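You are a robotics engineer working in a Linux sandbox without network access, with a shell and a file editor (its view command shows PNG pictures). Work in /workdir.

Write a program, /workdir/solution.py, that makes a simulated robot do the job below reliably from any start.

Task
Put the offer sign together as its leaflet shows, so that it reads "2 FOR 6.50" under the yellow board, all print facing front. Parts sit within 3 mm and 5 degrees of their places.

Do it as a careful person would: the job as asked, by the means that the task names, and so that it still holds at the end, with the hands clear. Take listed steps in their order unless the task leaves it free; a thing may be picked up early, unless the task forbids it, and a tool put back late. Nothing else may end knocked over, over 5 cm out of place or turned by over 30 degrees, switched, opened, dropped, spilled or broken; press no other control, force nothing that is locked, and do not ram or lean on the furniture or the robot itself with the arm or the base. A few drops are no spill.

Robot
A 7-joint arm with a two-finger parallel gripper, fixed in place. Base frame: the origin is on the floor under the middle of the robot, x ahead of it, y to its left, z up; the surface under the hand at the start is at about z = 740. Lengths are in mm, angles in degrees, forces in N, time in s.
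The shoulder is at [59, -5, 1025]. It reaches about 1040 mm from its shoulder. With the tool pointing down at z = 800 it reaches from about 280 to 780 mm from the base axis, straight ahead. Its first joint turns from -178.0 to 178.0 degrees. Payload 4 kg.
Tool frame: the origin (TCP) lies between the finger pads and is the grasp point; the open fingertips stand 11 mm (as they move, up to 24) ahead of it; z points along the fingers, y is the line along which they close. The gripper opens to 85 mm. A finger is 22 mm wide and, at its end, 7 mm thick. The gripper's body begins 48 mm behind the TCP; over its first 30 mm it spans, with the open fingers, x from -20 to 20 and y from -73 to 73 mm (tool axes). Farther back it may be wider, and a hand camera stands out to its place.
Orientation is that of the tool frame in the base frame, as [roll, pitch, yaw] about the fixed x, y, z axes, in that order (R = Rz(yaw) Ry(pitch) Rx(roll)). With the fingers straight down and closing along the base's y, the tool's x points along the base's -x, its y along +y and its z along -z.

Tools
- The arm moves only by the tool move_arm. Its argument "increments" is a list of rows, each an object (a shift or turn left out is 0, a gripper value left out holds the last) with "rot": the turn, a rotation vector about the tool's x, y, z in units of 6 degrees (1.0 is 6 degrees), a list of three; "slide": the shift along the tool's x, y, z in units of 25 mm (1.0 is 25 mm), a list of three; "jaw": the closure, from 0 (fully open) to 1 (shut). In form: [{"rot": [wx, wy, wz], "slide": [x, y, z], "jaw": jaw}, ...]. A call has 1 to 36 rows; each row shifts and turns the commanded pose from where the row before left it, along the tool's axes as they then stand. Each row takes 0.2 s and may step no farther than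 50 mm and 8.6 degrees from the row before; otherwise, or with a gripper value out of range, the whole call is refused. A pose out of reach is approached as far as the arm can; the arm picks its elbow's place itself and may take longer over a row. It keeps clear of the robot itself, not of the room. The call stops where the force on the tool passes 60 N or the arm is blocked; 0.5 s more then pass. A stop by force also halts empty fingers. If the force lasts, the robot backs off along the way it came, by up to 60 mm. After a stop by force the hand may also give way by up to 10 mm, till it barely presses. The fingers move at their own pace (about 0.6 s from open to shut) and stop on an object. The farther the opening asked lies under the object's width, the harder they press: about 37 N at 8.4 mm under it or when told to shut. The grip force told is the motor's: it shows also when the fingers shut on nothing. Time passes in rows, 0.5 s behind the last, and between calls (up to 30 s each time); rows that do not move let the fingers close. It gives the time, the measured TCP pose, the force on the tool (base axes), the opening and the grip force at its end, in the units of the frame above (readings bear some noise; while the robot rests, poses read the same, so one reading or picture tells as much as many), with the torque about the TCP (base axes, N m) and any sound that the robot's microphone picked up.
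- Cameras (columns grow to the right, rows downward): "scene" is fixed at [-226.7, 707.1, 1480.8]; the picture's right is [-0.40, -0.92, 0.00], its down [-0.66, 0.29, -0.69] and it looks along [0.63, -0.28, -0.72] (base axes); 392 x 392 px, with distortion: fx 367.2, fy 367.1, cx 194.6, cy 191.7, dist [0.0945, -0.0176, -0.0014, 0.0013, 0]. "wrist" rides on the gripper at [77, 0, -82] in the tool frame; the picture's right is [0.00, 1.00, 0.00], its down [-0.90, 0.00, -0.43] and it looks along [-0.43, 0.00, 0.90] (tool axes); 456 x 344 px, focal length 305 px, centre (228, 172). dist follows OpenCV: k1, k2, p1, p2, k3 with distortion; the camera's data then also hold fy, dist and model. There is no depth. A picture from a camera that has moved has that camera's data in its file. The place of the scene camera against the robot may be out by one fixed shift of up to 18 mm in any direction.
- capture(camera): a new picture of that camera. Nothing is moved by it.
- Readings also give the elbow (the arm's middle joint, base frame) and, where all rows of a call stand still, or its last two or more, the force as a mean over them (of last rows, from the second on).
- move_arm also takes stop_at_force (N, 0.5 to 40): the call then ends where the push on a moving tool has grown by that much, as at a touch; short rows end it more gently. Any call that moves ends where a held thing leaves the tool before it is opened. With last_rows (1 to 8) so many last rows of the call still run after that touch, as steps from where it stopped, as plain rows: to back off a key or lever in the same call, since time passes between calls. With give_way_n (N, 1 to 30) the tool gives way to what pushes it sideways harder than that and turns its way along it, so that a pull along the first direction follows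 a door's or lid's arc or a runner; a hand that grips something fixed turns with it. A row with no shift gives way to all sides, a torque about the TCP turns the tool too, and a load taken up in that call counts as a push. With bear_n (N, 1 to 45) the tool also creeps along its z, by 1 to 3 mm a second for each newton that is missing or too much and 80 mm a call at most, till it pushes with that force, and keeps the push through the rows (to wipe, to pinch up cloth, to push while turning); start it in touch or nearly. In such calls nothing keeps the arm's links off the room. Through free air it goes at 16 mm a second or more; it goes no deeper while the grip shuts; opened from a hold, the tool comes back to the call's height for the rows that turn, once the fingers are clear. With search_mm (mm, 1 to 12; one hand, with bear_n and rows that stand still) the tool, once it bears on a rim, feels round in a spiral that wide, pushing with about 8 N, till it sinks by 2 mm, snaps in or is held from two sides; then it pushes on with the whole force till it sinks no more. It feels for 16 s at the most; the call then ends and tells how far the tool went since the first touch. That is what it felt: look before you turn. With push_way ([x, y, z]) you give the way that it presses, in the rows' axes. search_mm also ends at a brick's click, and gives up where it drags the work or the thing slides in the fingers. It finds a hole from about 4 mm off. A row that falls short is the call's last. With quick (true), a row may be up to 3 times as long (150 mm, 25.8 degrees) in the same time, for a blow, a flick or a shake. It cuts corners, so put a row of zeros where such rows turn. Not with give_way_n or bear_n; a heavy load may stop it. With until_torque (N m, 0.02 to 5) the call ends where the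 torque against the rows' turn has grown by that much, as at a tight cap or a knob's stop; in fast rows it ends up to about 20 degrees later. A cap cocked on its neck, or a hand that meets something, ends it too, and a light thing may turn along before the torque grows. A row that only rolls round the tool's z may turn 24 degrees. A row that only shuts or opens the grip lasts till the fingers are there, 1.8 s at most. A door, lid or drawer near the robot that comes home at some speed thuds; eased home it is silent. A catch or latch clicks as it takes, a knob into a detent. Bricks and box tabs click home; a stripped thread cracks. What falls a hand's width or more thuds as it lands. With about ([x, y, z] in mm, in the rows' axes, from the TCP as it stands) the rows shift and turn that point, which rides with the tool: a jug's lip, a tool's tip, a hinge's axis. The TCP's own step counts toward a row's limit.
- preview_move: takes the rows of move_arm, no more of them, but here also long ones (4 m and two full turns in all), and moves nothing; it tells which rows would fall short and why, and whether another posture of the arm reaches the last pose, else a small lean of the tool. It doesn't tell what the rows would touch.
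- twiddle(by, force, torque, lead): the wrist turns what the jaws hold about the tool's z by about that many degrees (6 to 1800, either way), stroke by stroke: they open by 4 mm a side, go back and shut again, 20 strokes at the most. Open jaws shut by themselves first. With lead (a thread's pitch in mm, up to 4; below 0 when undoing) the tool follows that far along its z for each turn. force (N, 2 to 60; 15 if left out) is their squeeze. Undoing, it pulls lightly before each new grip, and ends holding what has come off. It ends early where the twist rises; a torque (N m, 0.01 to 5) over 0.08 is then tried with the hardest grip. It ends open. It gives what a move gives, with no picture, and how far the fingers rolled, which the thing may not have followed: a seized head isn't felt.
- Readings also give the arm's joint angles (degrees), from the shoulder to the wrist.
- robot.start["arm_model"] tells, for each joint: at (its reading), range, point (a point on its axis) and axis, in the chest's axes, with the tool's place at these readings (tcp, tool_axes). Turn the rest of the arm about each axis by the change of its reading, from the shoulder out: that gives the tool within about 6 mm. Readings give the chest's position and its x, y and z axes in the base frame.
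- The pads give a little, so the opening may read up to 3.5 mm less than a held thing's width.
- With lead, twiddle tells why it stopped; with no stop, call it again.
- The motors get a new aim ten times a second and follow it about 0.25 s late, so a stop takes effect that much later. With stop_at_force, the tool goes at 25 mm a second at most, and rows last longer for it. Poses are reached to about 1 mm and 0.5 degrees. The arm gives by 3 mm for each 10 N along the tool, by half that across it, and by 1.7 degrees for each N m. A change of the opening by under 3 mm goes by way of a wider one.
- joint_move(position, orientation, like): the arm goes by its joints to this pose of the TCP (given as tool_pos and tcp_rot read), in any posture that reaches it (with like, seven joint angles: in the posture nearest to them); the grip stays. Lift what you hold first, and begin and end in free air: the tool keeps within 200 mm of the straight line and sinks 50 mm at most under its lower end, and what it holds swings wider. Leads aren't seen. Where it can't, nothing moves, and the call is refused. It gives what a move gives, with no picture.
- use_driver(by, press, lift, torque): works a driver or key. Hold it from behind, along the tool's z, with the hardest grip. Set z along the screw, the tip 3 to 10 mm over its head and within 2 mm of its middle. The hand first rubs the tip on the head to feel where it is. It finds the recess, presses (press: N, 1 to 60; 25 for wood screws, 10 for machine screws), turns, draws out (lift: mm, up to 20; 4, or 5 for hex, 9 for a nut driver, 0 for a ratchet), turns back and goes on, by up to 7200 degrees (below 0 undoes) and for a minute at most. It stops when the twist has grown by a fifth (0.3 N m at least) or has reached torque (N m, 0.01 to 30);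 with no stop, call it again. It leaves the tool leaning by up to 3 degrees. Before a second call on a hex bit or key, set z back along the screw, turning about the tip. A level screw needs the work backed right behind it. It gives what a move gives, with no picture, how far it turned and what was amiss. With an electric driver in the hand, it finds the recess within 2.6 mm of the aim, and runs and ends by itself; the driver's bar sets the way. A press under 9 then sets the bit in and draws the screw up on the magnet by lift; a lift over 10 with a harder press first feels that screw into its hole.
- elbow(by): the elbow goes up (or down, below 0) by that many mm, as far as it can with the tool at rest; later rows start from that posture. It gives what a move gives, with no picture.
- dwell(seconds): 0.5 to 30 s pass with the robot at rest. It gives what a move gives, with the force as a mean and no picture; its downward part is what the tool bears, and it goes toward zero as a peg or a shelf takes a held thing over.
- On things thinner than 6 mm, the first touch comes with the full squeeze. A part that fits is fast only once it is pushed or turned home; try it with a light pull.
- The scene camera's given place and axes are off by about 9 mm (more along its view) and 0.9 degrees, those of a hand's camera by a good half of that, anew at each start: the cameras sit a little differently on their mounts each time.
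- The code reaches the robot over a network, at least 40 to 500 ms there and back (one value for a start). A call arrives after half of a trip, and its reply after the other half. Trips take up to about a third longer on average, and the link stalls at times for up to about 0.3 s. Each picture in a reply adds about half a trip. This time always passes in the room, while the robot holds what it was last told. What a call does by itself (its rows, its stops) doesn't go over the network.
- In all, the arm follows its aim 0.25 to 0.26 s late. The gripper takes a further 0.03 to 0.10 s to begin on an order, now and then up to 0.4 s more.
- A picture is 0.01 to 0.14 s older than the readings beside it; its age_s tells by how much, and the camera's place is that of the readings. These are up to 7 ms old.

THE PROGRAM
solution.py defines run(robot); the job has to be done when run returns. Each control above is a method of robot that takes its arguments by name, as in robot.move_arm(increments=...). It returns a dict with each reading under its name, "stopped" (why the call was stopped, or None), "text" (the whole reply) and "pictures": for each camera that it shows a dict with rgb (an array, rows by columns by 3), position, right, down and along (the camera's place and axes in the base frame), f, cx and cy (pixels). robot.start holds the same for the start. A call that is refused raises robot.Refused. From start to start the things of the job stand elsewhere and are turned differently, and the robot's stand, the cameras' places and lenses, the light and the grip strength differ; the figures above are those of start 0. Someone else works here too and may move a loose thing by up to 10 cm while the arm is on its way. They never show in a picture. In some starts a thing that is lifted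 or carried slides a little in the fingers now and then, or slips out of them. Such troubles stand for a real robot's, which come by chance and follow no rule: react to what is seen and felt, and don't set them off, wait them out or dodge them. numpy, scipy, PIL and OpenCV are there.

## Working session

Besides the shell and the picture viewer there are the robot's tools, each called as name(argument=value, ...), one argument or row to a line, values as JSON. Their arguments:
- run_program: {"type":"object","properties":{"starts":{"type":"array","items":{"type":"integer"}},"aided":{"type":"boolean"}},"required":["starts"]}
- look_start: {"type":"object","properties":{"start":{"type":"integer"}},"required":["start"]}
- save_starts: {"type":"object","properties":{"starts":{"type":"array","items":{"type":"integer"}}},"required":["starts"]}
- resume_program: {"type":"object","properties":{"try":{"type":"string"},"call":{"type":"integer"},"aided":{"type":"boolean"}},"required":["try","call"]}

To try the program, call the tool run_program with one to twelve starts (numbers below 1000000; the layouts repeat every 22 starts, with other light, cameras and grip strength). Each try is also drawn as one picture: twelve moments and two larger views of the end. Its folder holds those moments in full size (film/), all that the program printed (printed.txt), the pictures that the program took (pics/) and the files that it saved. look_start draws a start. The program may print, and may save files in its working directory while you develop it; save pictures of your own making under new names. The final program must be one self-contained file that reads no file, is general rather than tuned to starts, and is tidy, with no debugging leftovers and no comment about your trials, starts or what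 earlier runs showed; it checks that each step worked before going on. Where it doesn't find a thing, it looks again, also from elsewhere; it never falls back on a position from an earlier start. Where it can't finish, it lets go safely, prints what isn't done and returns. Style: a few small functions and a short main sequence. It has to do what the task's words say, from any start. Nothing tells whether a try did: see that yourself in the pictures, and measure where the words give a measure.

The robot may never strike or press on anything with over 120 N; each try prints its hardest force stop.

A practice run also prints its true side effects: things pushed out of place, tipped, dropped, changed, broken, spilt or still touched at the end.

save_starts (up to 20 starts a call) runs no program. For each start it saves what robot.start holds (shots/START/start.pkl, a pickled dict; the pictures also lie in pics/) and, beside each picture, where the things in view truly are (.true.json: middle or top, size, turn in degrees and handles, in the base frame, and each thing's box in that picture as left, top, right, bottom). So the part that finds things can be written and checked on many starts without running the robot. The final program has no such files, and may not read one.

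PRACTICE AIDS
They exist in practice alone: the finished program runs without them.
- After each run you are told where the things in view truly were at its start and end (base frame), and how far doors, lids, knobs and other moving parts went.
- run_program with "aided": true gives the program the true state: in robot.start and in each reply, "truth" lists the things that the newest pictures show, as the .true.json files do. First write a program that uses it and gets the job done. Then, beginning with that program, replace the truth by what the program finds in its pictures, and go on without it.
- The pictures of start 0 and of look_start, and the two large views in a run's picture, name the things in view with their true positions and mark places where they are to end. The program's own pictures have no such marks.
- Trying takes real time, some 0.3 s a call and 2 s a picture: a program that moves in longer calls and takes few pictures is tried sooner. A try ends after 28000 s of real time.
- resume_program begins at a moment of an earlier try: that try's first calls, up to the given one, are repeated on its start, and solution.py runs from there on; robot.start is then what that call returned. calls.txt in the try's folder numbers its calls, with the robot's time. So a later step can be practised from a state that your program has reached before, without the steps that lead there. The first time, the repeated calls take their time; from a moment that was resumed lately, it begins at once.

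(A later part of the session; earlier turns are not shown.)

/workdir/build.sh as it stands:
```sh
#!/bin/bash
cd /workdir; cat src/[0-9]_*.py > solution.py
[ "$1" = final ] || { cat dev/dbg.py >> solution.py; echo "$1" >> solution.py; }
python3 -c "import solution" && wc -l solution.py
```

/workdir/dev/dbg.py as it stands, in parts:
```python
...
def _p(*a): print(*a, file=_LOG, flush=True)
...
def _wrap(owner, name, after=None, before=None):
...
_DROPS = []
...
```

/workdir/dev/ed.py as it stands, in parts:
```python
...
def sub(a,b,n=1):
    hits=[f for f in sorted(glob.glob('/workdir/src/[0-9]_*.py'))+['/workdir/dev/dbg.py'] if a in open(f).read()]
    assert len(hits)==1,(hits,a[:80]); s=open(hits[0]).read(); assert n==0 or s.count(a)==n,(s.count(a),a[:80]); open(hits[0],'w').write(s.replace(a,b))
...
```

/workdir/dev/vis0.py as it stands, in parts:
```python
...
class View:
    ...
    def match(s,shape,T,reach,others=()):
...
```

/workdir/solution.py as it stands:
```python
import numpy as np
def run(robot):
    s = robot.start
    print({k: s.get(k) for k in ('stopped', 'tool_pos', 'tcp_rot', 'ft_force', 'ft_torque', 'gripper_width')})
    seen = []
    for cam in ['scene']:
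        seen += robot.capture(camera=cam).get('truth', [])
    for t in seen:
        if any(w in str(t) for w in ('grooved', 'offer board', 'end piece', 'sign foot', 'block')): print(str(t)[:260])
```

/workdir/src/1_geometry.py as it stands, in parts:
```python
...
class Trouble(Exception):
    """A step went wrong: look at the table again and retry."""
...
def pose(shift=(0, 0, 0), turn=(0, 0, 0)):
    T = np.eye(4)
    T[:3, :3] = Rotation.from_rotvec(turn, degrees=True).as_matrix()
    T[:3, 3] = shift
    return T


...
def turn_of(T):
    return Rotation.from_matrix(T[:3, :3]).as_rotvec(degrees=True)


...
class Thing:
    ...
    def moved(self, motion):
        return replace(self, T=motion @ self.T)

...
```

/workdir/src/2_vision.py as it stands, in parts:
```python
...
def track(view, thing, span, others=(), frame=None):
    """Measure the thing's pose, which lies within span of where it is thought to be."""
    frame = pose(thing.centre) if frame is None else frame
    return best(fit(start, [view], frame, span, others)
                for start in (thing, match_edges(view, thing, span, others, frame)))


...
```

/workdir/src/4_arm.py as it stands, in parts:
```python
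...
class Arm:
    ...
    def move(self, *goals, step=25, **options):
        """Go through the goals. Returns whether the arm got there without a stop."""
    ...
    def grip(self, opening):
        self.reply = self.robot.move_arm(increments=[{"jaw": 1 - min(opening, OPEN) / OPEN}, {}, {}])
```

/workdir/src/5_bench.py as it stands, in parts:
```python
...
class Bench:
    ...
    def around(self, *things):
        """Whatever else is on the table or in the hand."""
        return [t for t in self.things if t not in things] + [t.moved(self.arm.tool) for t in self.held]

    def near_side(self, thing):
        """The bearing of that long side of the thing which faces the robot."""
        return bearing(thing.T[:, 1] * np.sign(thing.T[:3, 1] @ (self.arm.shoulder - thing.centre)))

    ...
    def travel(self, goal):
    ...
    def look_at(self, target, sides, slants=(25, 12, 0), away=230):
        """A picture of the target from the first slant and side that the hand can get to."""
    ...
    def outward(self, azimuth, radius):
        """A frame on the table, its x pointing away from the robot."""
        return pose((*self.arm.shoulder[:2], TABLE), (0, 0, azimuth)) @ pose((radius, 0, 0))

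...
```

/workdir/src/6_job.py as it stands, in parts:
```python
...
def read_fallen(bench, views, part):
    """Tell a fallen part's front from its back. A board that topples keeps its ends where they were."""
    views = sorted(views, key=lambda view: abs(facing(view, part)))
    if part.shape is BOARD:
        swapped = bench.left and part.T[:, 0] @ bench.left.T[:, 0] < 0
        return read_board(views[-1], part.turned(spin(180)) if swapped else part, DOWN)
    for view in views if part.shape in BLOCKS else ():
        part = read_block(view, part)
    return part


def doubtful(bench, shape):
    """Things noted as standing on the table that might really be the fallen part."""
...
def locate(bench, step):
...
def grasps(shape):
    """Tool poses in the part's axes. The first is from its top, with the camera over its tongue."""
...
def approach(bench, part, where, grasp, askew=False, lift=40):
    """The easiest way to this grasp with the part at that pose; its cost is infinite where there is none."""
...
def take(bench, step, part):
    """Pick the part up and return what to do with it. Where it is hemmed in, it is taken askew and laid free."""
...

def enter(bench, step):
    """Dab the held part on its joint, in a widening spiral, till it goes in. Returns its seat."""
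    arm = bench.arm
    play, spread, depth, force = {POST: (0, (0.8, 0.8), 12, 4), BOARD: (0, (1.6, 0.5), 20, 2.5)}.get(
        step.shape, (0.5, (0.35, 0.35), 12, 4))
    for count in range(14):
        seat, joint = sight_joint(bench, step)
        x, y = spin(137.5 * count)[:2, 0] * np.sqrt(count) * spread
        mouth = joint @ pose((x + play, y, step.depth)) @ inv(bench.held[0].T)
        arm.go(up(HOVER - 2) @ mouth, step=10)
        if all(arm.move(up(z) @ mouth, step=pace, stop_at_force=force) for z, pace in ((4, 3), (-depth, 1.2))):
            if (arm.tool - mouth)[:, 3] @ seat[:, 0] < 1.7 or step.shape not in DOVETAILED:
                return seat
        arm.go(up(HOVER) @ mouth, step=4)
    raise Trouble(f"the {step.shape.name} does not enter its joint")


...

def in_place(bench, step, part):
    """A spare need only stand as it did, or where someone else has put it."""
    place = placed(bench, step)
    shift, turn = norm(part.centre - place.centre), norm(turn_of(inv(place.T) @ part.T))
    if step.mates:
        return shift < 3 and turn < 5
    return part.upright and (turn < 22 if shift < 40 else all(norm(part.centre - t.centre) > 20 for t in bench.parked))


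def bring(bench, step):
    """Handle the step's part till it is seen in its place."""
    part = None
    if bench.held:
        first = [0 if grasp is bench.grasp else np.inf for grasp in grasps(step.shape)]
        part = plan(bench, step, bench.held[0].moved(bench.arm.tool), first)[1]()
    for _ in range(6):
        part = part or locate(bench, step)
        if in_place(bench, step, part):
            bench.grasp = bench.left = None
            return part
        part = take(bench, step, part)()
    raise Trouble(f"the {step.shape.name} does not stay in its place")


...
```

View /tmp/a.png

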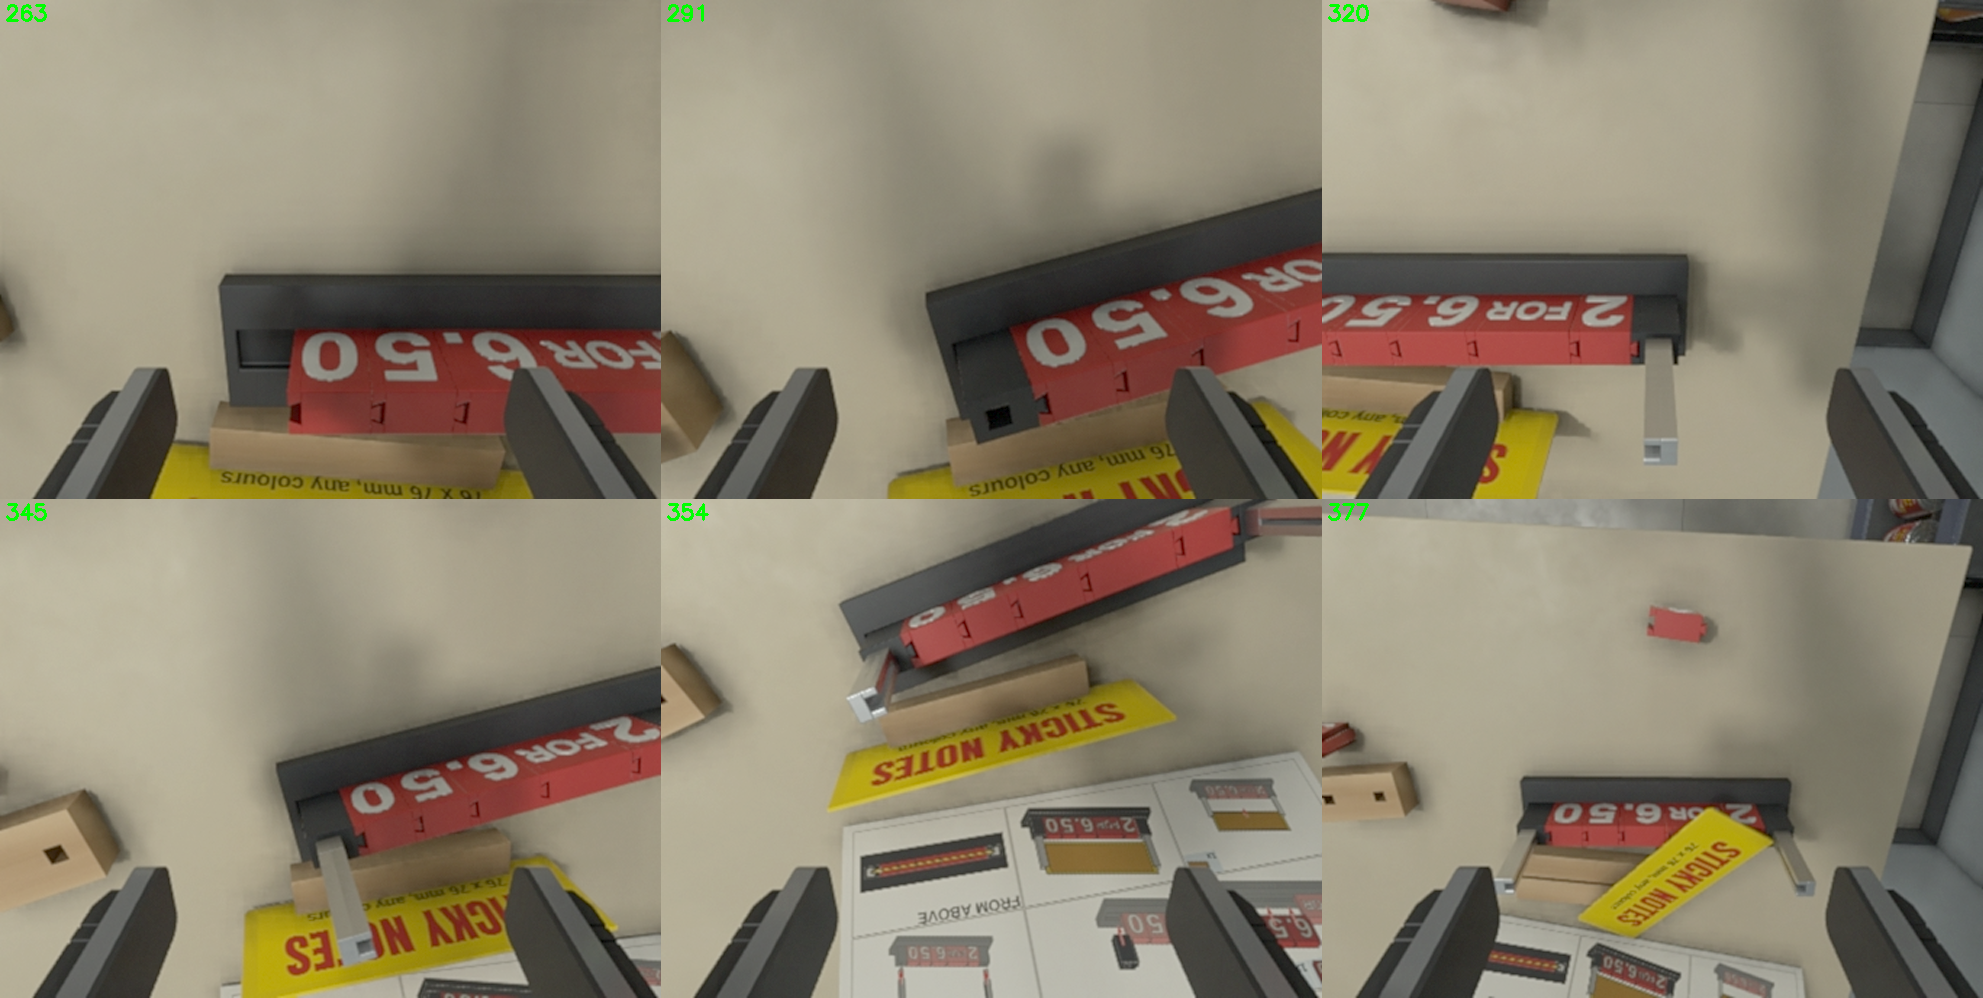

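```bash
cd /workdir && cp bak/final_035.py solution.py; cat > dev/dabs.py <<'EOF'
import re,glob,numpy as np
rows=[]
for f in sorted(glob.glob('runs/0[2-9]*_start*/log.txt')):
    t=open(f).read()
    if 'STEP board' not in t: continue
    t=t[t.index('STEP board'):]
    for l in t.split('\n'):
        m=re.match(r"  move (True|False) \{'step': 1.2, 'stop_at_force': (2.5|8)\} err.* F (\[.*?\]) Tq (\[.*?\]) w (\S+)",l)
        if m: F=eval(m[3]);Q=eval(m[4]); rows.append((f[5:-8],m[1],m[2],np.hypot(*F[:2]),np.hypot(*Q[:2]),abs(Q[2]),float(m[5])))
for k,ok in (('2.5','True'),('2.5','False'),('8','False'),('8','True')):
    r=[x for x in rows if x[2]==k and x[1]==ok]
    if not r: continue
    a=np.array([x[3:] for x in r]); print(k,ok,len(r)); print(np.percentile(a,[50,90,97,100],axis=0).round(2))
    for x in sorted(r,key=lambda x:-x[5])[:7]: print('   ',x[0],np.round(x[3:],2))
EOF
python3 dev/dabs.py
```

```text
2.5 True 96
[[0.55 0.03 0.01 2.8 ]
 [1.11 0.05 0.04 3.  ]
 [1.41 0.07 0.04 3.1 ]
 [2.25 0.22 0.09 3.7 ]]
    024_start237 [1.   0.06 0.09 2.9 ]
    034_start429 [1.2  0.03 0.08 2.9 ]
    024_start234 [0.89 0.06 0.05 2.9 ]
    024_start235 [0.32 0.04 0.04 3.7 ]
    024_start240 [0.72 0.03 0.04 2.7 ]
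    028_start290 [0.4  0.01 0.04 2.8 ]
    028_start305 [1.02 0.03 0.04 2.5 ]
2.5 False 28
[[0.78 0.06 0.02 2.8 ]
 [1.28 0.15 0.04 2.9 ]
 [1.93 0.21 0.05 2.92]
 [2.69 0.23 0.05 3.  ]]
    024_start241 [1.17 0.06 0.05 2.9 ]
    024_start241 [0.63 0.23 0.05 2.9 ]
    026_start258 [2.69 0.07 0.05 2.7 ]
    024_start241 [1.75 0.12 0.04 2.9 ]
    027_start280 [0.82 0.08 0.04 2.8 ]
    024_start237 [0.45 0.03 0.03 2.8 ]
    024_start237 [0.81 0.19 0.03 2.8 ]
8 False 88
[[0.61 0.05 0.02 2.8 ]
 [1.36 0.12 0.05 3.1 ]
 [1.86 0.19 0.07 3.2 ]
 [3.42 0.29 0.08 3.7 ]]
    021_start226 [0.82 0.04 0.08 3.1 ]
    025_start249 [1.48 0.09 0.08 3.2 ]
    028_start294 [0.22 0.02 0.08 2.5 ]
    025_start246 [0.42 0.09 0.07 3.  ]
    032_start354 [1.1  0.02 0.07 2.6 ]
    024_start233 [1.14 0.05 0.06 2.7 ]
    028_start291 [0.2  0.07 0.06 2.6 ]
8 True 9
[[1.22 0.11 0.02 2.8 ]
 [2.93 0.17 0.04 2.9 ]
 [3.52 0.2  0.05 2.9 ]
 [3.77 0.22 0.05 2.9 ]]
    029_start298 [0.32 0.09 0.05 2.7 ]
    024_start234 [1.12 0.16 0.04 2.8 ]
    024_start234 [1.22 0.22 0.04 2.7 ]
    024_start234 [2.72 0.14 0.02 2.9 ]
    024_start241 [3.77 0.11 0.02 2.9 ]
    025_start243 [0.3  0.08 0.02 2.9 ]
    026_start255 [0.63 0.09 0.02 2.8 ]
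```

```bash
cd /workdir && cat src/4_arm.py src/5_bench.py
```

```text
# ---------------------------------------------------------------- the arm

UPPER_ARM, FOREARM, HAND, REACH = 421.0, 314.0, 310.0, 729.0
SWEEP = 85.0  # Turned farther, the raised elbow comes near the robot's body.


class Arm:
    """Moves the tool to poses. aim is the pose last commanded."""

    def __init__(self, robot):
        start = robot.start
        self.robot, self.reply = robot, start
        self.shoulder = np.array(start["arm_model"]["point"][1]) @ start["chest axes"] + start["chest position"]
        self.aim = self.tool

    @property
    def tool(self):
        turn = Rotation.from_euler("xyz", self.reply["tcp_rot"], degrees=True)
        return pose(self.reply["tool_pos"], turn.as_rotvec(degrees=True))

    @property
    def opening(self):
        return float(np.clip(self.reply["gripper_width"], 0, OPEN))

    @property
    def cramped(self):
        """Whether the arm's own posture cut the last move short."""
        return "out of reach" in self.reply["text"] or "robot's body" in self.reply["text"]

    def wrist(self, T):
        return apply(T, (0, 0, -HAND)) - self.shoulder

    def posture(self, T):
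        """With the elbow up: how far it stands out, and the forearm's direction."""
        wrist = self.wrist(T)
        span = min(norm(wrist), REACH)
        along = (UPPER_ARM ** 2 - FOREARM ** 2 + span ** 2) / (2 * span)
        upward = unit((0, 0, wrist @ wrist) - wrist * wrist[2])
        elbow = unit(wrist) * along + upward * np.sqrt(max(UPPER_ARM ** 2 - along ** 2, 0))
        return elbow[:2] @ unit(wrist[:2]), unit(wrist - elbow)

    def last_joint(self, T):
        return bearing(self.posture(T)[1] @ T[:3, :3])

    def reaches(self, T):
        """Whether the pose is within the joints' ranges, with the wrist bent downward."""
        wrist, (elbow, forearm) = self.wrist(T), self.posture(T)
        downward = np.cross(unit(np.cross((0, 0, 1), wrist)), forearm)
        return (norm(wrist) <= REACH and norm(wrist[:2]) > 240 and elbow > 40 and abs(self.last_joint(T)) < 167
                and -0.35 < T[:3, 2] @ forearm < 0.9 and T[:3, 2] @ downward > 0.25)

    def raised(self, T, z):
        """The pose lifted to that height, and drawn in as far as the arm's reach demands."""
        T = up(max(z - T[2, 3], 0)) @ T
        wrist = self.wrist(T)
        excess = norm(wrist[:2]) - np.sqrt(max(REACH ** 2 - wrist[2] ** 2, 0))
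        return pose(-max(excess, 0) * unit(wrist * (1, 1, 0))) @ T

    def between(self, start, goal, step):
        """Poses from start to goal, rolling the way that the last joint allows."""
        def numbers(T, joint):
            roll, around = bearing((T[0, 0] - T[1, 1], T[1, 0] + T[0, 1])), bearing(self.wrist(T)) + joint
            return np.r_[T[:3, 3], turn_of(T @ DOWN @ spin(-roll)), around + wrap(roll - around)]

        now = self.reply["joint angles"][6] if np.allclose(start, self.aim) else 0
        first, last = now + wrap(self.last_joint(start) - now), self.last_joint(goal)
        if abs(wrap(last - first)) < 25:
            last = first + wrap(last - first)
        a, b = numbers(start, first), numbers(goal, last)
        count = int(max(norm((b - a)[:3]) / step, norm((b - a)[3:]) / 7)) + 2
        return [pose(n[:3], n[3:6]) @ spin(n[6]) @ DOWN for n in np.linspace(a, b, count)]

    def move(self, *goals, step=25, **options):
        """Go through the goals. Returns whether the arm got there without a stop."""
        poses = [self.aim]
        for goal in goals:
            if not np.allclose(goal, poses[-1]):
                poses += self.between(poses[-1], goal, step)[1:] + [goal]
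        poses += poses[-1:] * 2
        rows = [{"slide": list(D[:3, 3] / 25), "rot": list(turn_of(D) / 6)}
                for D in inv(poses[:-1]) @ poses[1:]]
        for first in range(0, len(rows), 36):
            self.reply = self.robot.move_arm(increments=rows[first:first + 36], **options)
            if self.reply["stopped"] or self.cramped:
                self.aim = self.tool
                return False
        error = inv(poses[-1]) @ self.tool
        trust = 0 if norm(self.reply["ft_force"]) > 3 else 0.4 if norm(error[:3, 3]) < 1.2 else 0.9
        self.aim = poses[-1] @ pose(trust * error[:3, 3], trust * turn_of(error))
        return True

    def go(self, *goals, **options):
        if not self.move(*goals, **options):
            raise Trouble(f"the arm stopped on its way ({self.reply['stopped'] or 'out of reach'})")

    def untangle(self, goal):
        """Go by the joints, high above the table, to the elbow-up posture of this pose."""
        self.move(self.raised(self.aim, TABLE + 350), stop_at_force=15)
        if self.tool[2, 3] < TABLE + 250:
            raise Trouble("the arm cannot get clear of the table")
        angles = Rotation.from_matrix(goal[:3, :3]).as_euler("xyz", degrees=True)
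        self.reply = self.robot.joint_move(position=list(goal[:3, 3]), orientation=list(angles),
                                           like=[bearing(self.wrist(goal)), 25, 0, 70, 0, 70, self.last_joint(goal)])
        self.aim = self.tool

    def raise_elbow(self):
        if abs(self.reply["joint angles"][2]) > 28:
            self.reply = self.robot.elbow(by=200)
            self.aim = self.tool

    def grip(self, opening):
        self.reply = self.robot.move_arm(increments=[{"jaw": 1 - min(opening, OPEN) / OPEN}, {}, {}])


# ---------------------------------------------------------------- the table

class Bench:
    """What is known of the things on the table, and ways of moving and looking among them.

    held lists the part in the hand, posed in the tool frame; left is that part where it left the hand.
    before lists what stood about at the last pick; fresh tells that there was no pick since the survey.
    parked lists what the hand stood on the table; slack is how far the last block stands beyond its place.
    swing moves all viewpoints a little, so that a second try sees things from elsewhere.
    """

    def __init__(self, robot):
        self.robot, self.arm, self.mount, self.swing = robot, Arm(robot), pose(), 0
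        self.things, self.before, self.views, self.area, self.fresh = [], [], [], [], False
        self.held, self.grasp, self.left, self.parked = [], None, None, []
        self.sign, self.seated, self.heading, self.slack = FOOT, [TOWER_ON_FOOT], np.zeros(3), 0.0
        scene = robot.start["pictures"]["scene"]
        eye, along = np.array(scene["position"]), np.array(scene["along"])
        middle = eye + along * (TABLE - eye[2]) / along[2]
        self.ahead = np.clip(bearing(middle - self.arm.shoulder), 10 - SWEEP, SWEEP - 10)

    def all(self, *shapes):
        return [thing for thing in self.things if thing.shape in shapes]

    def the(self, shape):
        if not self.all(shape):
            raise Trouble(f"no {shape.name} is in sight")
        return self.all(shape)[0]

    def update(self, old, *new):
        self.things = [thing for thing in self.things if thing is not old] + list(new)

    def around(self, *things):
        """Whatever else is on the table or in the hand."""
        return [t for t in self.things if t not in things] + [t.moved(self.arm.tool) for t in self.held]

    def near_side(self, thing):
        """The bearing of that long side of the thing which faces the robot."""
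        return bearing(thing.T[:, 1] * np.sign(thing.T[:3, 1] @ (self.arm.shoulder - thing.centre)))

    def loaded_hand(self, T):
        return [hand_at(T, self.arm.opening)] + [part.moved(T) for part in self.held]

    def clearance(self, moving, ignore=None):
        """The least gap, up to 40 mm, between the moving things and those on the table."""
        points, solids = np.vstack([t.points for t in moving]), np.vstack([t.solids for t in moving])
        gaps = [40]
        for thing in self.things:
            near = (abs(apply(inv(thing.T), points) - thing.shape.centre) < thing.shape.size / 2 + 45).all(1)
            if near.any() and thing is not ignore:
                gaps += [distance(points[near], thing.solids).min(), distance(thing.points[::2], solids).min()]
        return min(gaps)

    def route(self, goal):
        """Up, across and down: above the height of the blocks, and clear of all taller things."""
        arm = self.arm
        for z in np.arange(min(arm.aim[2, 3], goal[2, 3], TABLE + 400), TABLE + 480, 10):
            start, end = arm.raised(arm.aim, z), arm.raised(goal, z)
            if all(min(t.height for t in moving) > 56 and self.clearance(moving) > 20
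                   for moving in map(self.loaded_hand, arm.between(start, end, 20))):
                break
        return start, end, goal

    def travel(self, goal):
        self.arm.raise_elbow()
        try:
            self.arm.go(*self.route(goal))
        except Trouble:
            if not self.arm.cramped:
                raise
            self.arm.untangle(self.overview(self.ahead))
            self.arm.go(*self.route(goal))

    def snap(self):
        return View(self.robot.capture(camera="wrist")["pictures"]["wrist"], self.arm.opening, self.mount)

    def look_from(self, T):
        self.travel(T)
        if not self.held and self.arm.opening < OPEN - 3:
            self.arm.grip(OPEN)
        return self.snap()

    def holding(self):
        """Whether the part is still between the fingers."""
        if self.held and not 0.5 < self.arm.opening / self.grasp.width < 1.6:
            self.left = self.held.pop().moved(self.arm.tool)
        return bool(self.held)

    def measure(self, view, thing, span, frame=None, hiding=()):
        """Update the thing's pose from this picture."""
        seen = track(view, thing, span, [*self.around(thing), *hiding], frame)
        if seen.score < 0.4:
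            raise Trouble(f"the {thing.shape.name} is not where it was")
        self.update(thing, seen)
        return seen

    def look_at(self, target, sides, slants=(25, 12, 0), away=230):
        """A picture of the target from the first slant and side that the hand can get to."""
        def effort(T):
            tilt, twist = np.degrees(np.arccos(min(-T[2, 2], 1))), abs(self.arm.last_joint(T))
            return 3 * tilt + 2 * max(twist - 150, 0) + 2 * len(self.arm.between(self.arm.aim, T, 50))

        from_robot = [(slant, bearing(self.arm.shoulder - target)) for slant in (10, 25, 40)]
        for slant, side in [*product(slants, sides), *from_robot]:
            eye = pose(target) @ spin(side + self.swing) @ pose(turn=(0, slant, 0)) @ up(away + self.swing) @ DOWN
            poses = [eye @ spin(roll) @ pose(turn=(pitch, 0, 0)) @ inv(CAMERA)
                     for roll, pitch in product(range(0, 360, 15), (-3, 14))]
            for T in sorted(filter(self.arm.reaches, poses), key=effort):
                if T[2, 2] < -0.65 and min(hand_at(T).height, self.clearance([hand_at(T)])) > 25:
                    return self.look_from(T)
        raise Trouble("there is no way to get a close look")

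    def outward(self, azimuth, radius):
        """A frame on the table, its x pointing away from the robot."""
        return pose((*self.arm.shoulder[:2], TABLE), (0, 0, azimuth)) @ pose((radius, 0, 0))

    def overview(self, azimuth, lean=24):
        return self.outward(azimuth, 480) @ up(690) @ DOWN @ pose(turn=(0, lean, 0)) @ up(HAND)

    def survey(self):
        """Look over the table and note where everything stands."""
        right, left = np.clip([self.ahead - 48, self.ahead + 48], -SWEEP, SWEEP)
        inset = abs(self.swing) / 4
        stations = zip(np.linspace(right + inset, left - inset, 9), [24, 4] * 5)
        views = [self.look_from(self.overview(*station)) for station in stations]
        emptied = any(part and part.shape is BOARD for part in [self.left, *self.held, *self.seated])
        things = find(views, [self.sign], 1, [], self.heading)
        if not things and self.left and self.left.shape is BOARD:
            things = self.all(self.sign)  # A fallen board may cover the sign.
        things += find(views, [STAND if emptied else FULL_STAND], 1, things)
        if things:
            behind = pose((*things[-1].centre[:2], TABLE), (0, 0, bearing(things[-1].centre - self.arm.shoulder)))
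            things.append(find_leaflet(views, behind @ pose((200, 0, 0), (0, 0, -90))))
        things += find(views, [RACK], 1, things)
        things += [post.moved(t.T) for t in things if t.shape is RACK and not emptied for post in POSTS_IN_RACK]
        things += find(views, BLOCKS, 7, things)
        if END not in [t.shape for t in self.seated + self.held]:
            things += find(views, [END], 1, things)
        self.views, self.things, self.fresh = views, things, True
        self.area += [t.points[:, :2] for t in things if t.score > CERTAIN]

    def calibrate(self):
        """Find how the camera sits on its mount, from pictures of the foot taken from all sides."""
        foot = self.the(self.sign)
        side, others = bearing(foot.centre - self.arm.shoulder), self.around(foot)
        views = [self.look_at(foot.centre, [side + turn], away=270) for turn in (-135, -45, 45, 135)]
        foot, views[0].mount = max((fit_mount(views, foot.turned(spin(yaw)), others) for yaw in (0, 180)),
                                   key=lambda result: result[0].score)
        views += [self.look_at(TOWER_ON_FOOT.moved(foot.T).centre, [side + turn], away=200) for turn in (90, -90)]
        foot = fit(foot, views, foot.T, flat(5, 1), others, (5, 4, 3, 2, 2), (5, 5, 5, 0.6, 0.6, 0.6))
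        if min(view.support(foot, others) for view in views) < 0.45:
            raise Trouble("the pictures of the foot do not agree")
        self.mount, self.heading, self.ahead = views[0].mount, foot.T[:3, 0], side
        self.survey()
```

```bash
cd /workdir && cat > dev/peek.py <<'EOF'
import numpy as np
from scipy.spatial.transform import Rotation
def show(robot, s):
    print({k: s.get(k) for k in ('stopped', 'tool_pos', 'tcp_rot', 'ft_force', 'ft_torque', 'gripper_width', 'joint angles')})
    robot.capture(camera='wrist')
    print([(t['name'][:7], t['centre'], t['yaw'], t['tilt']) for t in robot.capture(camera='scene').get('truth', []) if t['name'][:5] in ('groov', 'offer')])
def run(robot):
    s = robot.start
    show(robot, s)
    R = Rotation.from_euler('xyz', s['tcp_rot'], degrees=True).as_matrix()
    for k in range(4):
        s = robot.move_arm(increments=[{'slide': list(R.T @ (0, 0, -1.2) / 25)}] * 3 + [{}] * 2, stop_at_force=2.5)
        show(robot, s)
EOF
cp dev/peek.py solution.py
```

```text
(no output)
```

resume_program(
  try="035_start505",
  call=324,
  aided=true,
)

```text
start 505: the program ran to its end; ended at 839 s after 14 calls; force stops 0; side effects: sign header is still touched; picture: runs/039_start505/film.png
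truly, at the start (base frame, mm): sign foot middle [336.0, 561.0, 771.0], turned -42.0 degrees; figure two block middle [272.0, 402.0, 765.0], turned -123.0 degrees; word block middle [60.0, 603.0, 765.0], turned -102.0 degrees; figure six block middle [241.0, 482.0, 765.0], turned 123.0 degrees; figure five block middle [239.0, 765.0, 765.0], turned 132.0 degrees; figure zero block middle [95.0, 678.0, 765.0], turned -180.0 degrees; end piece middle [150.0, 598.0, 765.0], turned 115.0 degrees; grooved post middle [487.0, 426.0, 798.0], turned -128.0 degrees; grooved post middle [528.0, 394.0, 798.0], turned -128.0 degrees; offer board middle [410.0, 643.0, 785.0], turned -48.0 degrees; figure eight block middle [158.0, 500.0, 765.0], turned -50.0 degrees; figure three block middle [483.0, 352.0, 765.0], turned -40.0 degrees; post holder middle [507.0, 410.0, 755.0], turned -38.0 degrees; card holder middle [409.0, 642.0, 751.0], turned -48.0 degrees; pen carton middle [559.0, 170.0, 749.0], turned 44.0 degrees
truly, at the end (base frame, mm): sign foot middle [300.0, 630.0, 771.0], turned -43.0 degrees; figure two block middle [235.0, 690.0, 777.0], turned -43.0 degrees; word block middle [269.0, 659.0, 777.0], turned -42.0 degrees; figure six block middle [307.0, 624.0, 777.0], turned -42.0 degrees; figure five block middle [335.0, 598.0, 777.0], turned -43.0 degrees; figure zero block middle [360.0, 575.0, 777.0], turned -42.0 degrees; end piece middle [383.0, 554.0, 777.0], turned -42.0 degrees; grooved post middle [213.0, 711.0, 825.0], turned -43.0 degrees; grooved post middle [387.0, 551.0, 825.0], turned 138.0 degrees; offer board middle [301.0, 631.0, 899.0], turned -43.0 degrees; card holder middle [411.0, 644.0, 751.0], turned -49.0 degrees; figure eight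 block middle [158.0, 500.0, 765.0], turned -50.0 degrees; sign leaflet middle [515.0, 803.0, 873.0], turned -55.0 degrees; post holder middle [507.0, 410.0, 755.0], turned -38.0 degrees; figure three block middle [483.0, 352.0, 765.0], turned -40.0 degrees
{'stopped': None, 'tool_pos': [304.1, 628.1, 952.0], 'tcp_rot': [179.7, -14.8, 137.5], 'ft_force': [-0.1, -0.7, -1.7], 'ft_torque': [0.0, -0.01, 0.01], 'gripper_width': 2.7, 'joint angles': [59.8, 53.1, -7.4, 42.2, -8.2, 80.5, 74.5]}
[('grooved', [212.0, 711.0, 824.0], -42.0, 0), ('grooved', [387.0, 551.0, 824.0], 138.0, 0), ('offer b', [302.0, 631.0, 914.0], -43.0, 0)]
{'stopped': None, 'tool_pos': [303.9, 628.3, 948.2], 'tcp_rot': [179.7, -14.8, 137.5], 'ft_force': [0.9, -0.7, -0.7], 'ft_torque': [-0.02, 0.0, 0.03], 'gripper_width': 2.7, 'joint angles': [59.7, 53.2, -7.5, 42.8, -8.2, 79.9, 74.6]}
[('grooved', [212.0, 711.0, 825.0], -42.0, 0), ('grooved', [387.0, 551.0, 825.0], 138.0, 1), ('offer b', [301.0, 631.0, 910.0], -43.0, 0)]
{'stopped': None, 'tool_pos': [304.0, 628.2, 944.5], 'tcp_rot': [179.8, -14.8, 137.5], 'ft_force': [-0.6, -0.7, -0.4], 'ft_torque': [-0.02, -0.01, 0.01], 'gripper_width': 2.7, 'joint angles': [59.7, 53.3, -7.5, 43.2, -8.2, 79.4, 74.7]}
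[('grooved', [213.0, 711.0, 825.0], -42.0, 1), ('grooved', [387.0, 551.0, 825.0], 138.0, 1), ('offer b', [301.0, 631.0, 907.0], -43.0, 0)]
{'stopped': None, 'tool_pos': [303.9, 628.2, 940.5], 'tcp_rot': [179.8, -14.8, 137.5], 'ft_force': [-0.2, 0.7, -1.1], 'ft_torque': [0.03, 0.03, -0.01], 'gripper_width': 2.7, 'joint angles': [59.7, 53.4, -7.5, 43.6, -8.2, 78.8, 74.8]}
[('grooved', [213.0, 711.0, 825.0], -43.0, 1), ('grooved', [387.0, 551.0, 825.0], 138.0, 1), ('offer b', [301.0, 631.0, 903.0], -43.0, 0)]
{'stopped': None, 'tool_pos': [303.8, 628.4, 936.7], 'tcp_rot': [179.8, -14.8, 137.5], 'ft_force': [-0.4, -0.6, -0.2], 'ft_torque': [0.02, 0.01, 0.02], 'gripper_width': 2.7, 'joint angles': [59.7, 53.5, -7.6, 44.2, -8.2, 78.2, 74.9]}
[('grooved', [213.0, 711.0, 825.0], -43.0, 1), ('grooved', [387.0, 551.0, 825.0], 138.0, 1), ('offer b', [301.0, 631.0, 899.0], -43.0, 0)]
```

```bash
cd /workdir && cp bak/final_035.py solution.py; grep -n "^def \|^class \|    def " src/2_vision.py; sed -n '/^def fit(/,/^def fit_mount/p' src/2_vision.py | head -90; sed -n '/    def support/,/^$/p' src/2_vision.py; cat dev/ed.py
```

```text
8:def blur(image, sigma):
12:def leading(things, count):
16:def best(things):
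20:def flat(shift, turn):
24:def sample(image, pixels):
28:class View:
31:    def __init__(self, picture, opening, mount):
40:    def eye(self):
43:    def project(self, points):
47:    def project_moved(self, moves, points):
50:    def point_at(self, pixel, z):
54:    def cover(self, solids):
62:    def free(self):
68:    def masks(self):
83:    def edge_field(self):
90:    def edges(self, thing, others=()):
106:    def nearest_steps(self, edges, reach):
122:    def support(self, thing, others=()):
129:def fit(thing, views, frame, sigma, others=(), reaches=(3, 2, 2), mount_sigma=(0,) * 6):
135:    def posed(x):
141:    def across(x):
161:def match_edges(view, thing, span, others, frame):
176:def track(view, thing, span, others=(), frame=None):
183:def colour_mask(view, shape, others):
193:def coloured(views, thing):
199:def match_outline(masks, thing, span, steps=2):
209:def explain(view, shapes, pixel, others=()):
224:def settled(thing):
232:def explain_fallen(masks, shape, spot, others):
234:    def refined(guess, reaches):
254:def patches(masks, shape, near):
266:def detect(view, shapes, others=()):
278:def find_leaflet(views, guess):
291:def find(views, shapes, count, others, heading=(0, 0, 0)):
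302:def fit_mount(views, foot, others):
def fit(thing, views, frame, sigma, others=(), reaches=(3, 2, 2), mount_sigma=(0,) * 6):
    """Move the thing (and the camera's mount) till its edges lie on those in the pictures."""
    sigma = np.diag(np.r_[sigma, mount_sigma])
    sigma = sigma[sigma.any(1)]
    mount, x, eye = views[0].mount, np.zeros(len(sigma)), np.eye(len(sigma))

    def posed(x):
        change = x @ sigma
        for view in views:
            view.mount = mount @ pose(change[6:9], change[9:])
        return thing.moved(frame @ pose(change[:3], change[3:6]) @ inv(frame))

    def across(x):
        T = posed(x).T
        return np.concatenate([(view.project(apply(T, e.points)) * e.normals).sum(1)
                               for view, e in zip(views, edges)])

    for reach in reaches:
        edges = [view.edges(posed(x), others) for view in views]
        offset, weight = np.hstack([view.nearest_steps(e, reach) for view, e in zip(views, edges)])
        weight *= np.concatenate([e.lengths for e in edges]) / 3
        slopes = (np.array([across(x + 0.01 * d) for d in eye]) - across(x)) / 0.01
        step = np.zeros(len(x))
        for scale in reach * np.array([0.7, 0.4, 0.25, 0.25]):
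            weighted = slopes * weight / (1 + ((step @ slopes - offset) / scale) ** 2)
            step = np.linalg.solve(weighted @ slopes.T + eye, weighted @ offset - x)
        x = x + step
    result = posed(x)
    result.score = np.mean([view.support(result, others) for view in views])
    return result


def match_edges(view, thing, span, others, frame):
    """Move the thing, within span, to where its edges best meet those of the picture."""
    edges = view.edges(thing, others)
    if len(edges.points) < 10:
        return replace(thing, score=0.0)
    points, (nx, ny) = apply(thing.T, edges.points), edges.normals.T
    swing = np.radians(norm(points - frame[:3, 3], axis=1).mean())
    pixels = np.repeat([1, swing], 3) * span * view.focal / norm(points - view.eye, axis=1).mean()
    moves = nudges(frame, span, np.round(pixels / 2))
    weights = np.c_[nx * nx - ny * ny, 2 * nx * ny] * edges.lengths[:, None] / edges.lengths.sum()
    merit = np.concatenate([np.tensordot(sample(view.edge_field, view.project_moved(some, points)), weights)
                            for some in np.array_split(moves, len(moves) // 400 + 1)])
    return replace(thing.moved(moves[merit.argmax()]), score=merit.max())


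def track(view, thing, span, others=(), frame=None):
    """Measure the thing's pose, which lies within span of where it is thought to be."""
    frame = pose(thing.centre) if frame is None else frame
    return best(fit(start, [view], frame, span, others)
                for start in (thing, match_edges(view, thing, span, others, frame)))


def colour_mask(view, shape, others):
    """+1 where the picture has the shape's colours, -1 where it has not, 0 where something hides it."""
    mask = np.minimum(sum(view.masks[colour] for colour in shape.colours), 1)
    if shape in (*BLOCKS, BOARD):
        outlines, _ = cv2.findContours(np.uint8(mask > 0.5), cv2.RETR_EXTERNAL, cv2.CHAIN_APPROX_NONE)
        filled = cv2.drawContours(np.zeros_like(mask), outlines, -1, 1, cv2.FILLED)
        mask = np.maximum(mask, cv2.erode(filled, np.ones((3, 3))))
    return np.float32((2 * mask - 1) * view.free * np.prod([1 - view.cover(t.solids) for t in others], axis=0))


def coloured(views, thing):
    """Whether most of the thing shows its own colour."""
    inner = (thing.points + thing.centre) / 2
    return sum(sample(colour_mask(view, thing.shape, ()), view.project(inner)[None]).sum() for view in views) > 0


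def match_outline(masks, thing, span, steps=2):
    """Move the thing, within span, to where its outline best holds each view's colour mask."""
    cloud, moves, merit = apply(thing.T, thing.shape.cloud), nudges(pose(thing.centre), span, steps), 0
    for view, mask in masks.items():
        inside = hidden(2 * cloud - view.eye, view.eye, thing.solids)
        weights = np.where(inside, 0.5 / max(inside.sum(), 1), -0.5 / max((~inside).sum(), 1))
        merit += sample(mask, view.project_moved(moves, cloud)) @ weights / len(masks)
    return replace(thing.moved(moves[merit.argmax()]), score=merit.max())


def explain(view, shapes, pixel, others=()):
    """The shape and pose of a standing thing that best explain the picture around this pixel."""
    masks, guesses, size = {view: colour_mask(view, shapes[0], others)}, [], shapes[0].size.max()
    reach, steps, keep = (size * 0.45 - 10, 7, 2) if size > 80 else (8, 2, 12)
    for shape, yaw in product(shapes, range(0, 180, 15)):
        spot = view.point_at(pixel, TABLE + shape.centre[2])
        guess = match_outline(masks, on_table(shape, spot, spin(yaw)), flat(reach, 0), steps)
        guesses.append(match_outline(masks, guess, flat(reach / 4, 6 * (size > 80))))
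    span = flat(7, 400 / size)
    guesses = [match_edges(view, match_outline(masks, guess, flat(reach / 10, 2)).turned(spin(yaw)), span, others,
    def support(self, thing, others=()):
        """The share of the thing's expected edges that the picture bears out."""
        edges = self.edges(thing, others)
        offset, clearness = self.nearest_steps(edges, 2)
        return edges.lengths @ (clearness * np.exp(-offset ** 2)) / (edges.lengths.sum() + 15)

import glob
def sub(a,b,n=1):
    hits=[f for f in sorted(glob.glob('/workdir/src/[0-9]_*.py'))+['/workdir/dev/dbg.py'] if a in open(f).read()]
    assert len(hits)==1,(hits,a[:80]); s=open(hits[0]).read(); assert n==0 or s.count(a)==n,(s.count(a),a[:80]); open(hits[0],'w').write(s.replace(a,b))
def span(a,z,b):
    hits=[f for f in sorted(glob.glob('/workdir/src/[0-9]_*.py')) if a in open(f).read()]
    assert len(hits)==1,(hits,a); s=open(hits[0]).read(); i=s.index(a); j=s.index(z,i+1) if z else len(s); open(hits[0],'w').write(s[:i]+b+s[j:])
```

```bash
cd /workdir && python3 - <<'EOF'
exec(open('dev/ed.py').read())
sub('''def enter(bench, step):
''','''def on_track(arm, shape, mouth, seat):
    """A block that misses its groove is pushed along the row; a board that does is pushed aside and twisted."""
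    if shape is BOARD:
        return abs(seat[:3, 1] @ arm.reply["ft_force"]) < 2 and abs(arm.reply["ft_torque"][2]) < 0.12
    return shape is POST or (arm.tool - mouth)[:, 3] @ seat[:, 0] < 1.7


def enter(bench, step):
''')
sub('''            if (arm.tool - mouth)[:, 3] @ seat[:, 0] < 1.7 or step.shape not in DOVETAILED:
''','''            if on_track(arm, step.shape, mouth, seat):
''')
sub('''def in_place(bench, step, part):
''','''def straighten_post(bench):
    """The board can lever the right post outward. Eases it back if it leans, and returns whether it did."""
    arm, sign = bench.arm, bench.the(bench.sign)
    *parts, home = [part.moved(sign.T) for part in bench.seated]
    view = bench.look_at(home.centre, bench.near_side(sign) + np.array([0, 25, -25, 180]), (35, 25), 240)
    post = track(view, home, (2.5, 0.5, 0, 0, 6, 0), bench.around(sign) + parts, home.T @ up(-20))
    back = home.T @ inv(post.T)
    if post.score < SURE or norm(post.centre - home.centre) < 2 or norm(turn_of(back)) < 1.5:
        return False
    way = min((approach(bench, sign, post.T, grasp) for grasp in grasps(POST)), key=lambda way: way.cost)
    if way.cost == np.inf:
        raise Trouble("the fingers cannot get at the leaning post")
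    arm.grip(way.opening)
    bench.travel(way.T @ BACK)
    arm.go(way.T, stop_at_force=4)
    arm.grip(0)
    arm.move(up(-1) @ back @ arm.aim, step=1, stop_at_force=10)
    arm.grip(way.opening)
    arm.go(arm.aim @ BACK, step=10)
    return True


def in_place(bench, step, part):
''')
sub('''        part = part or locate(bench, step)
        if in_place(bench, step, part):
''','''        part = part or locate(bench, step)
        if step.shape is BOARD and bench.left and straighten_post(bench):
            bench.things, part = bench.around(part), None
        elif in_place(bench, step, part):
''')
sub('''            return part
        part = take(bench, step, part)()
''','''            return part
        else:
            part = take(bench, step, part)()
''')
open('dev/dbg.py','a').write('''
_sight3 = sight_joint
def sight_joint(bench, step):
    seat, joint = _sight3(bench, step)
    for k, D in ('missR', pose((-2.5, -2.2, 0), (0, 0, -1.1))), ('missL', pose((-2, -6.5, 0), (0, 0, 1.2))):
        if step.shape is BOARD and k in _DROPS: _DROPS.remove(k); _p('INJECTED', k); joint = joint @ D
    return seat, joint
def _truth(bench):
    _p('  TRUE', [(t['name'][:5], t['centre'], t['yaw'], t['tilt']) for t in bench.robot.capture(camera='scene').get('truth', []) if t['name'][:6] in ('groove', 'offer ', 'end pi', 'sign f')])
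def _lean(bench):
    arm = bench.arm; home = bench.seated[-1].moved(bench.the(bench.sign).T); _p('INJECTED lean')
    way = min((approach(bench, bench.the(bench.sign), home.T, g) for g in grasps(POST)), key=lambda w: w.cost)
    arm.grip(way.opening); bench.travel(way.T @ BACK); arm.go(way.T); arm.grip(0)
    P = home.T @ pose((-10, 0, -8))
    arm.move(P @ pose(turn=(0, -5.5, 0)) @ inv(P) @ arm.aim, step=1, stop_at_force=10)
    arm.grip(way.opening); arm.go(arm.aim @ BACK, step=10); _truth(bench)
_wrap(globals(), 'set_in', lambda r, b, s: _lean(b) if s.name == 'right post' and 'lean' in _DROPS else 0)
_wrap(globals(), 'straighten_post', lambda r, b: (_p('  STRAIGHTEN', r), _truth(b) if r else 0), lambda b: _truth(b))
''')
EOF
./build.sh "_SETS=[['lean'],['missR'],['missL']]"; python3 -c "import ast;ast.parse(open('/workdir/solution.py').read())"
```

```text
1608 solution.py
```

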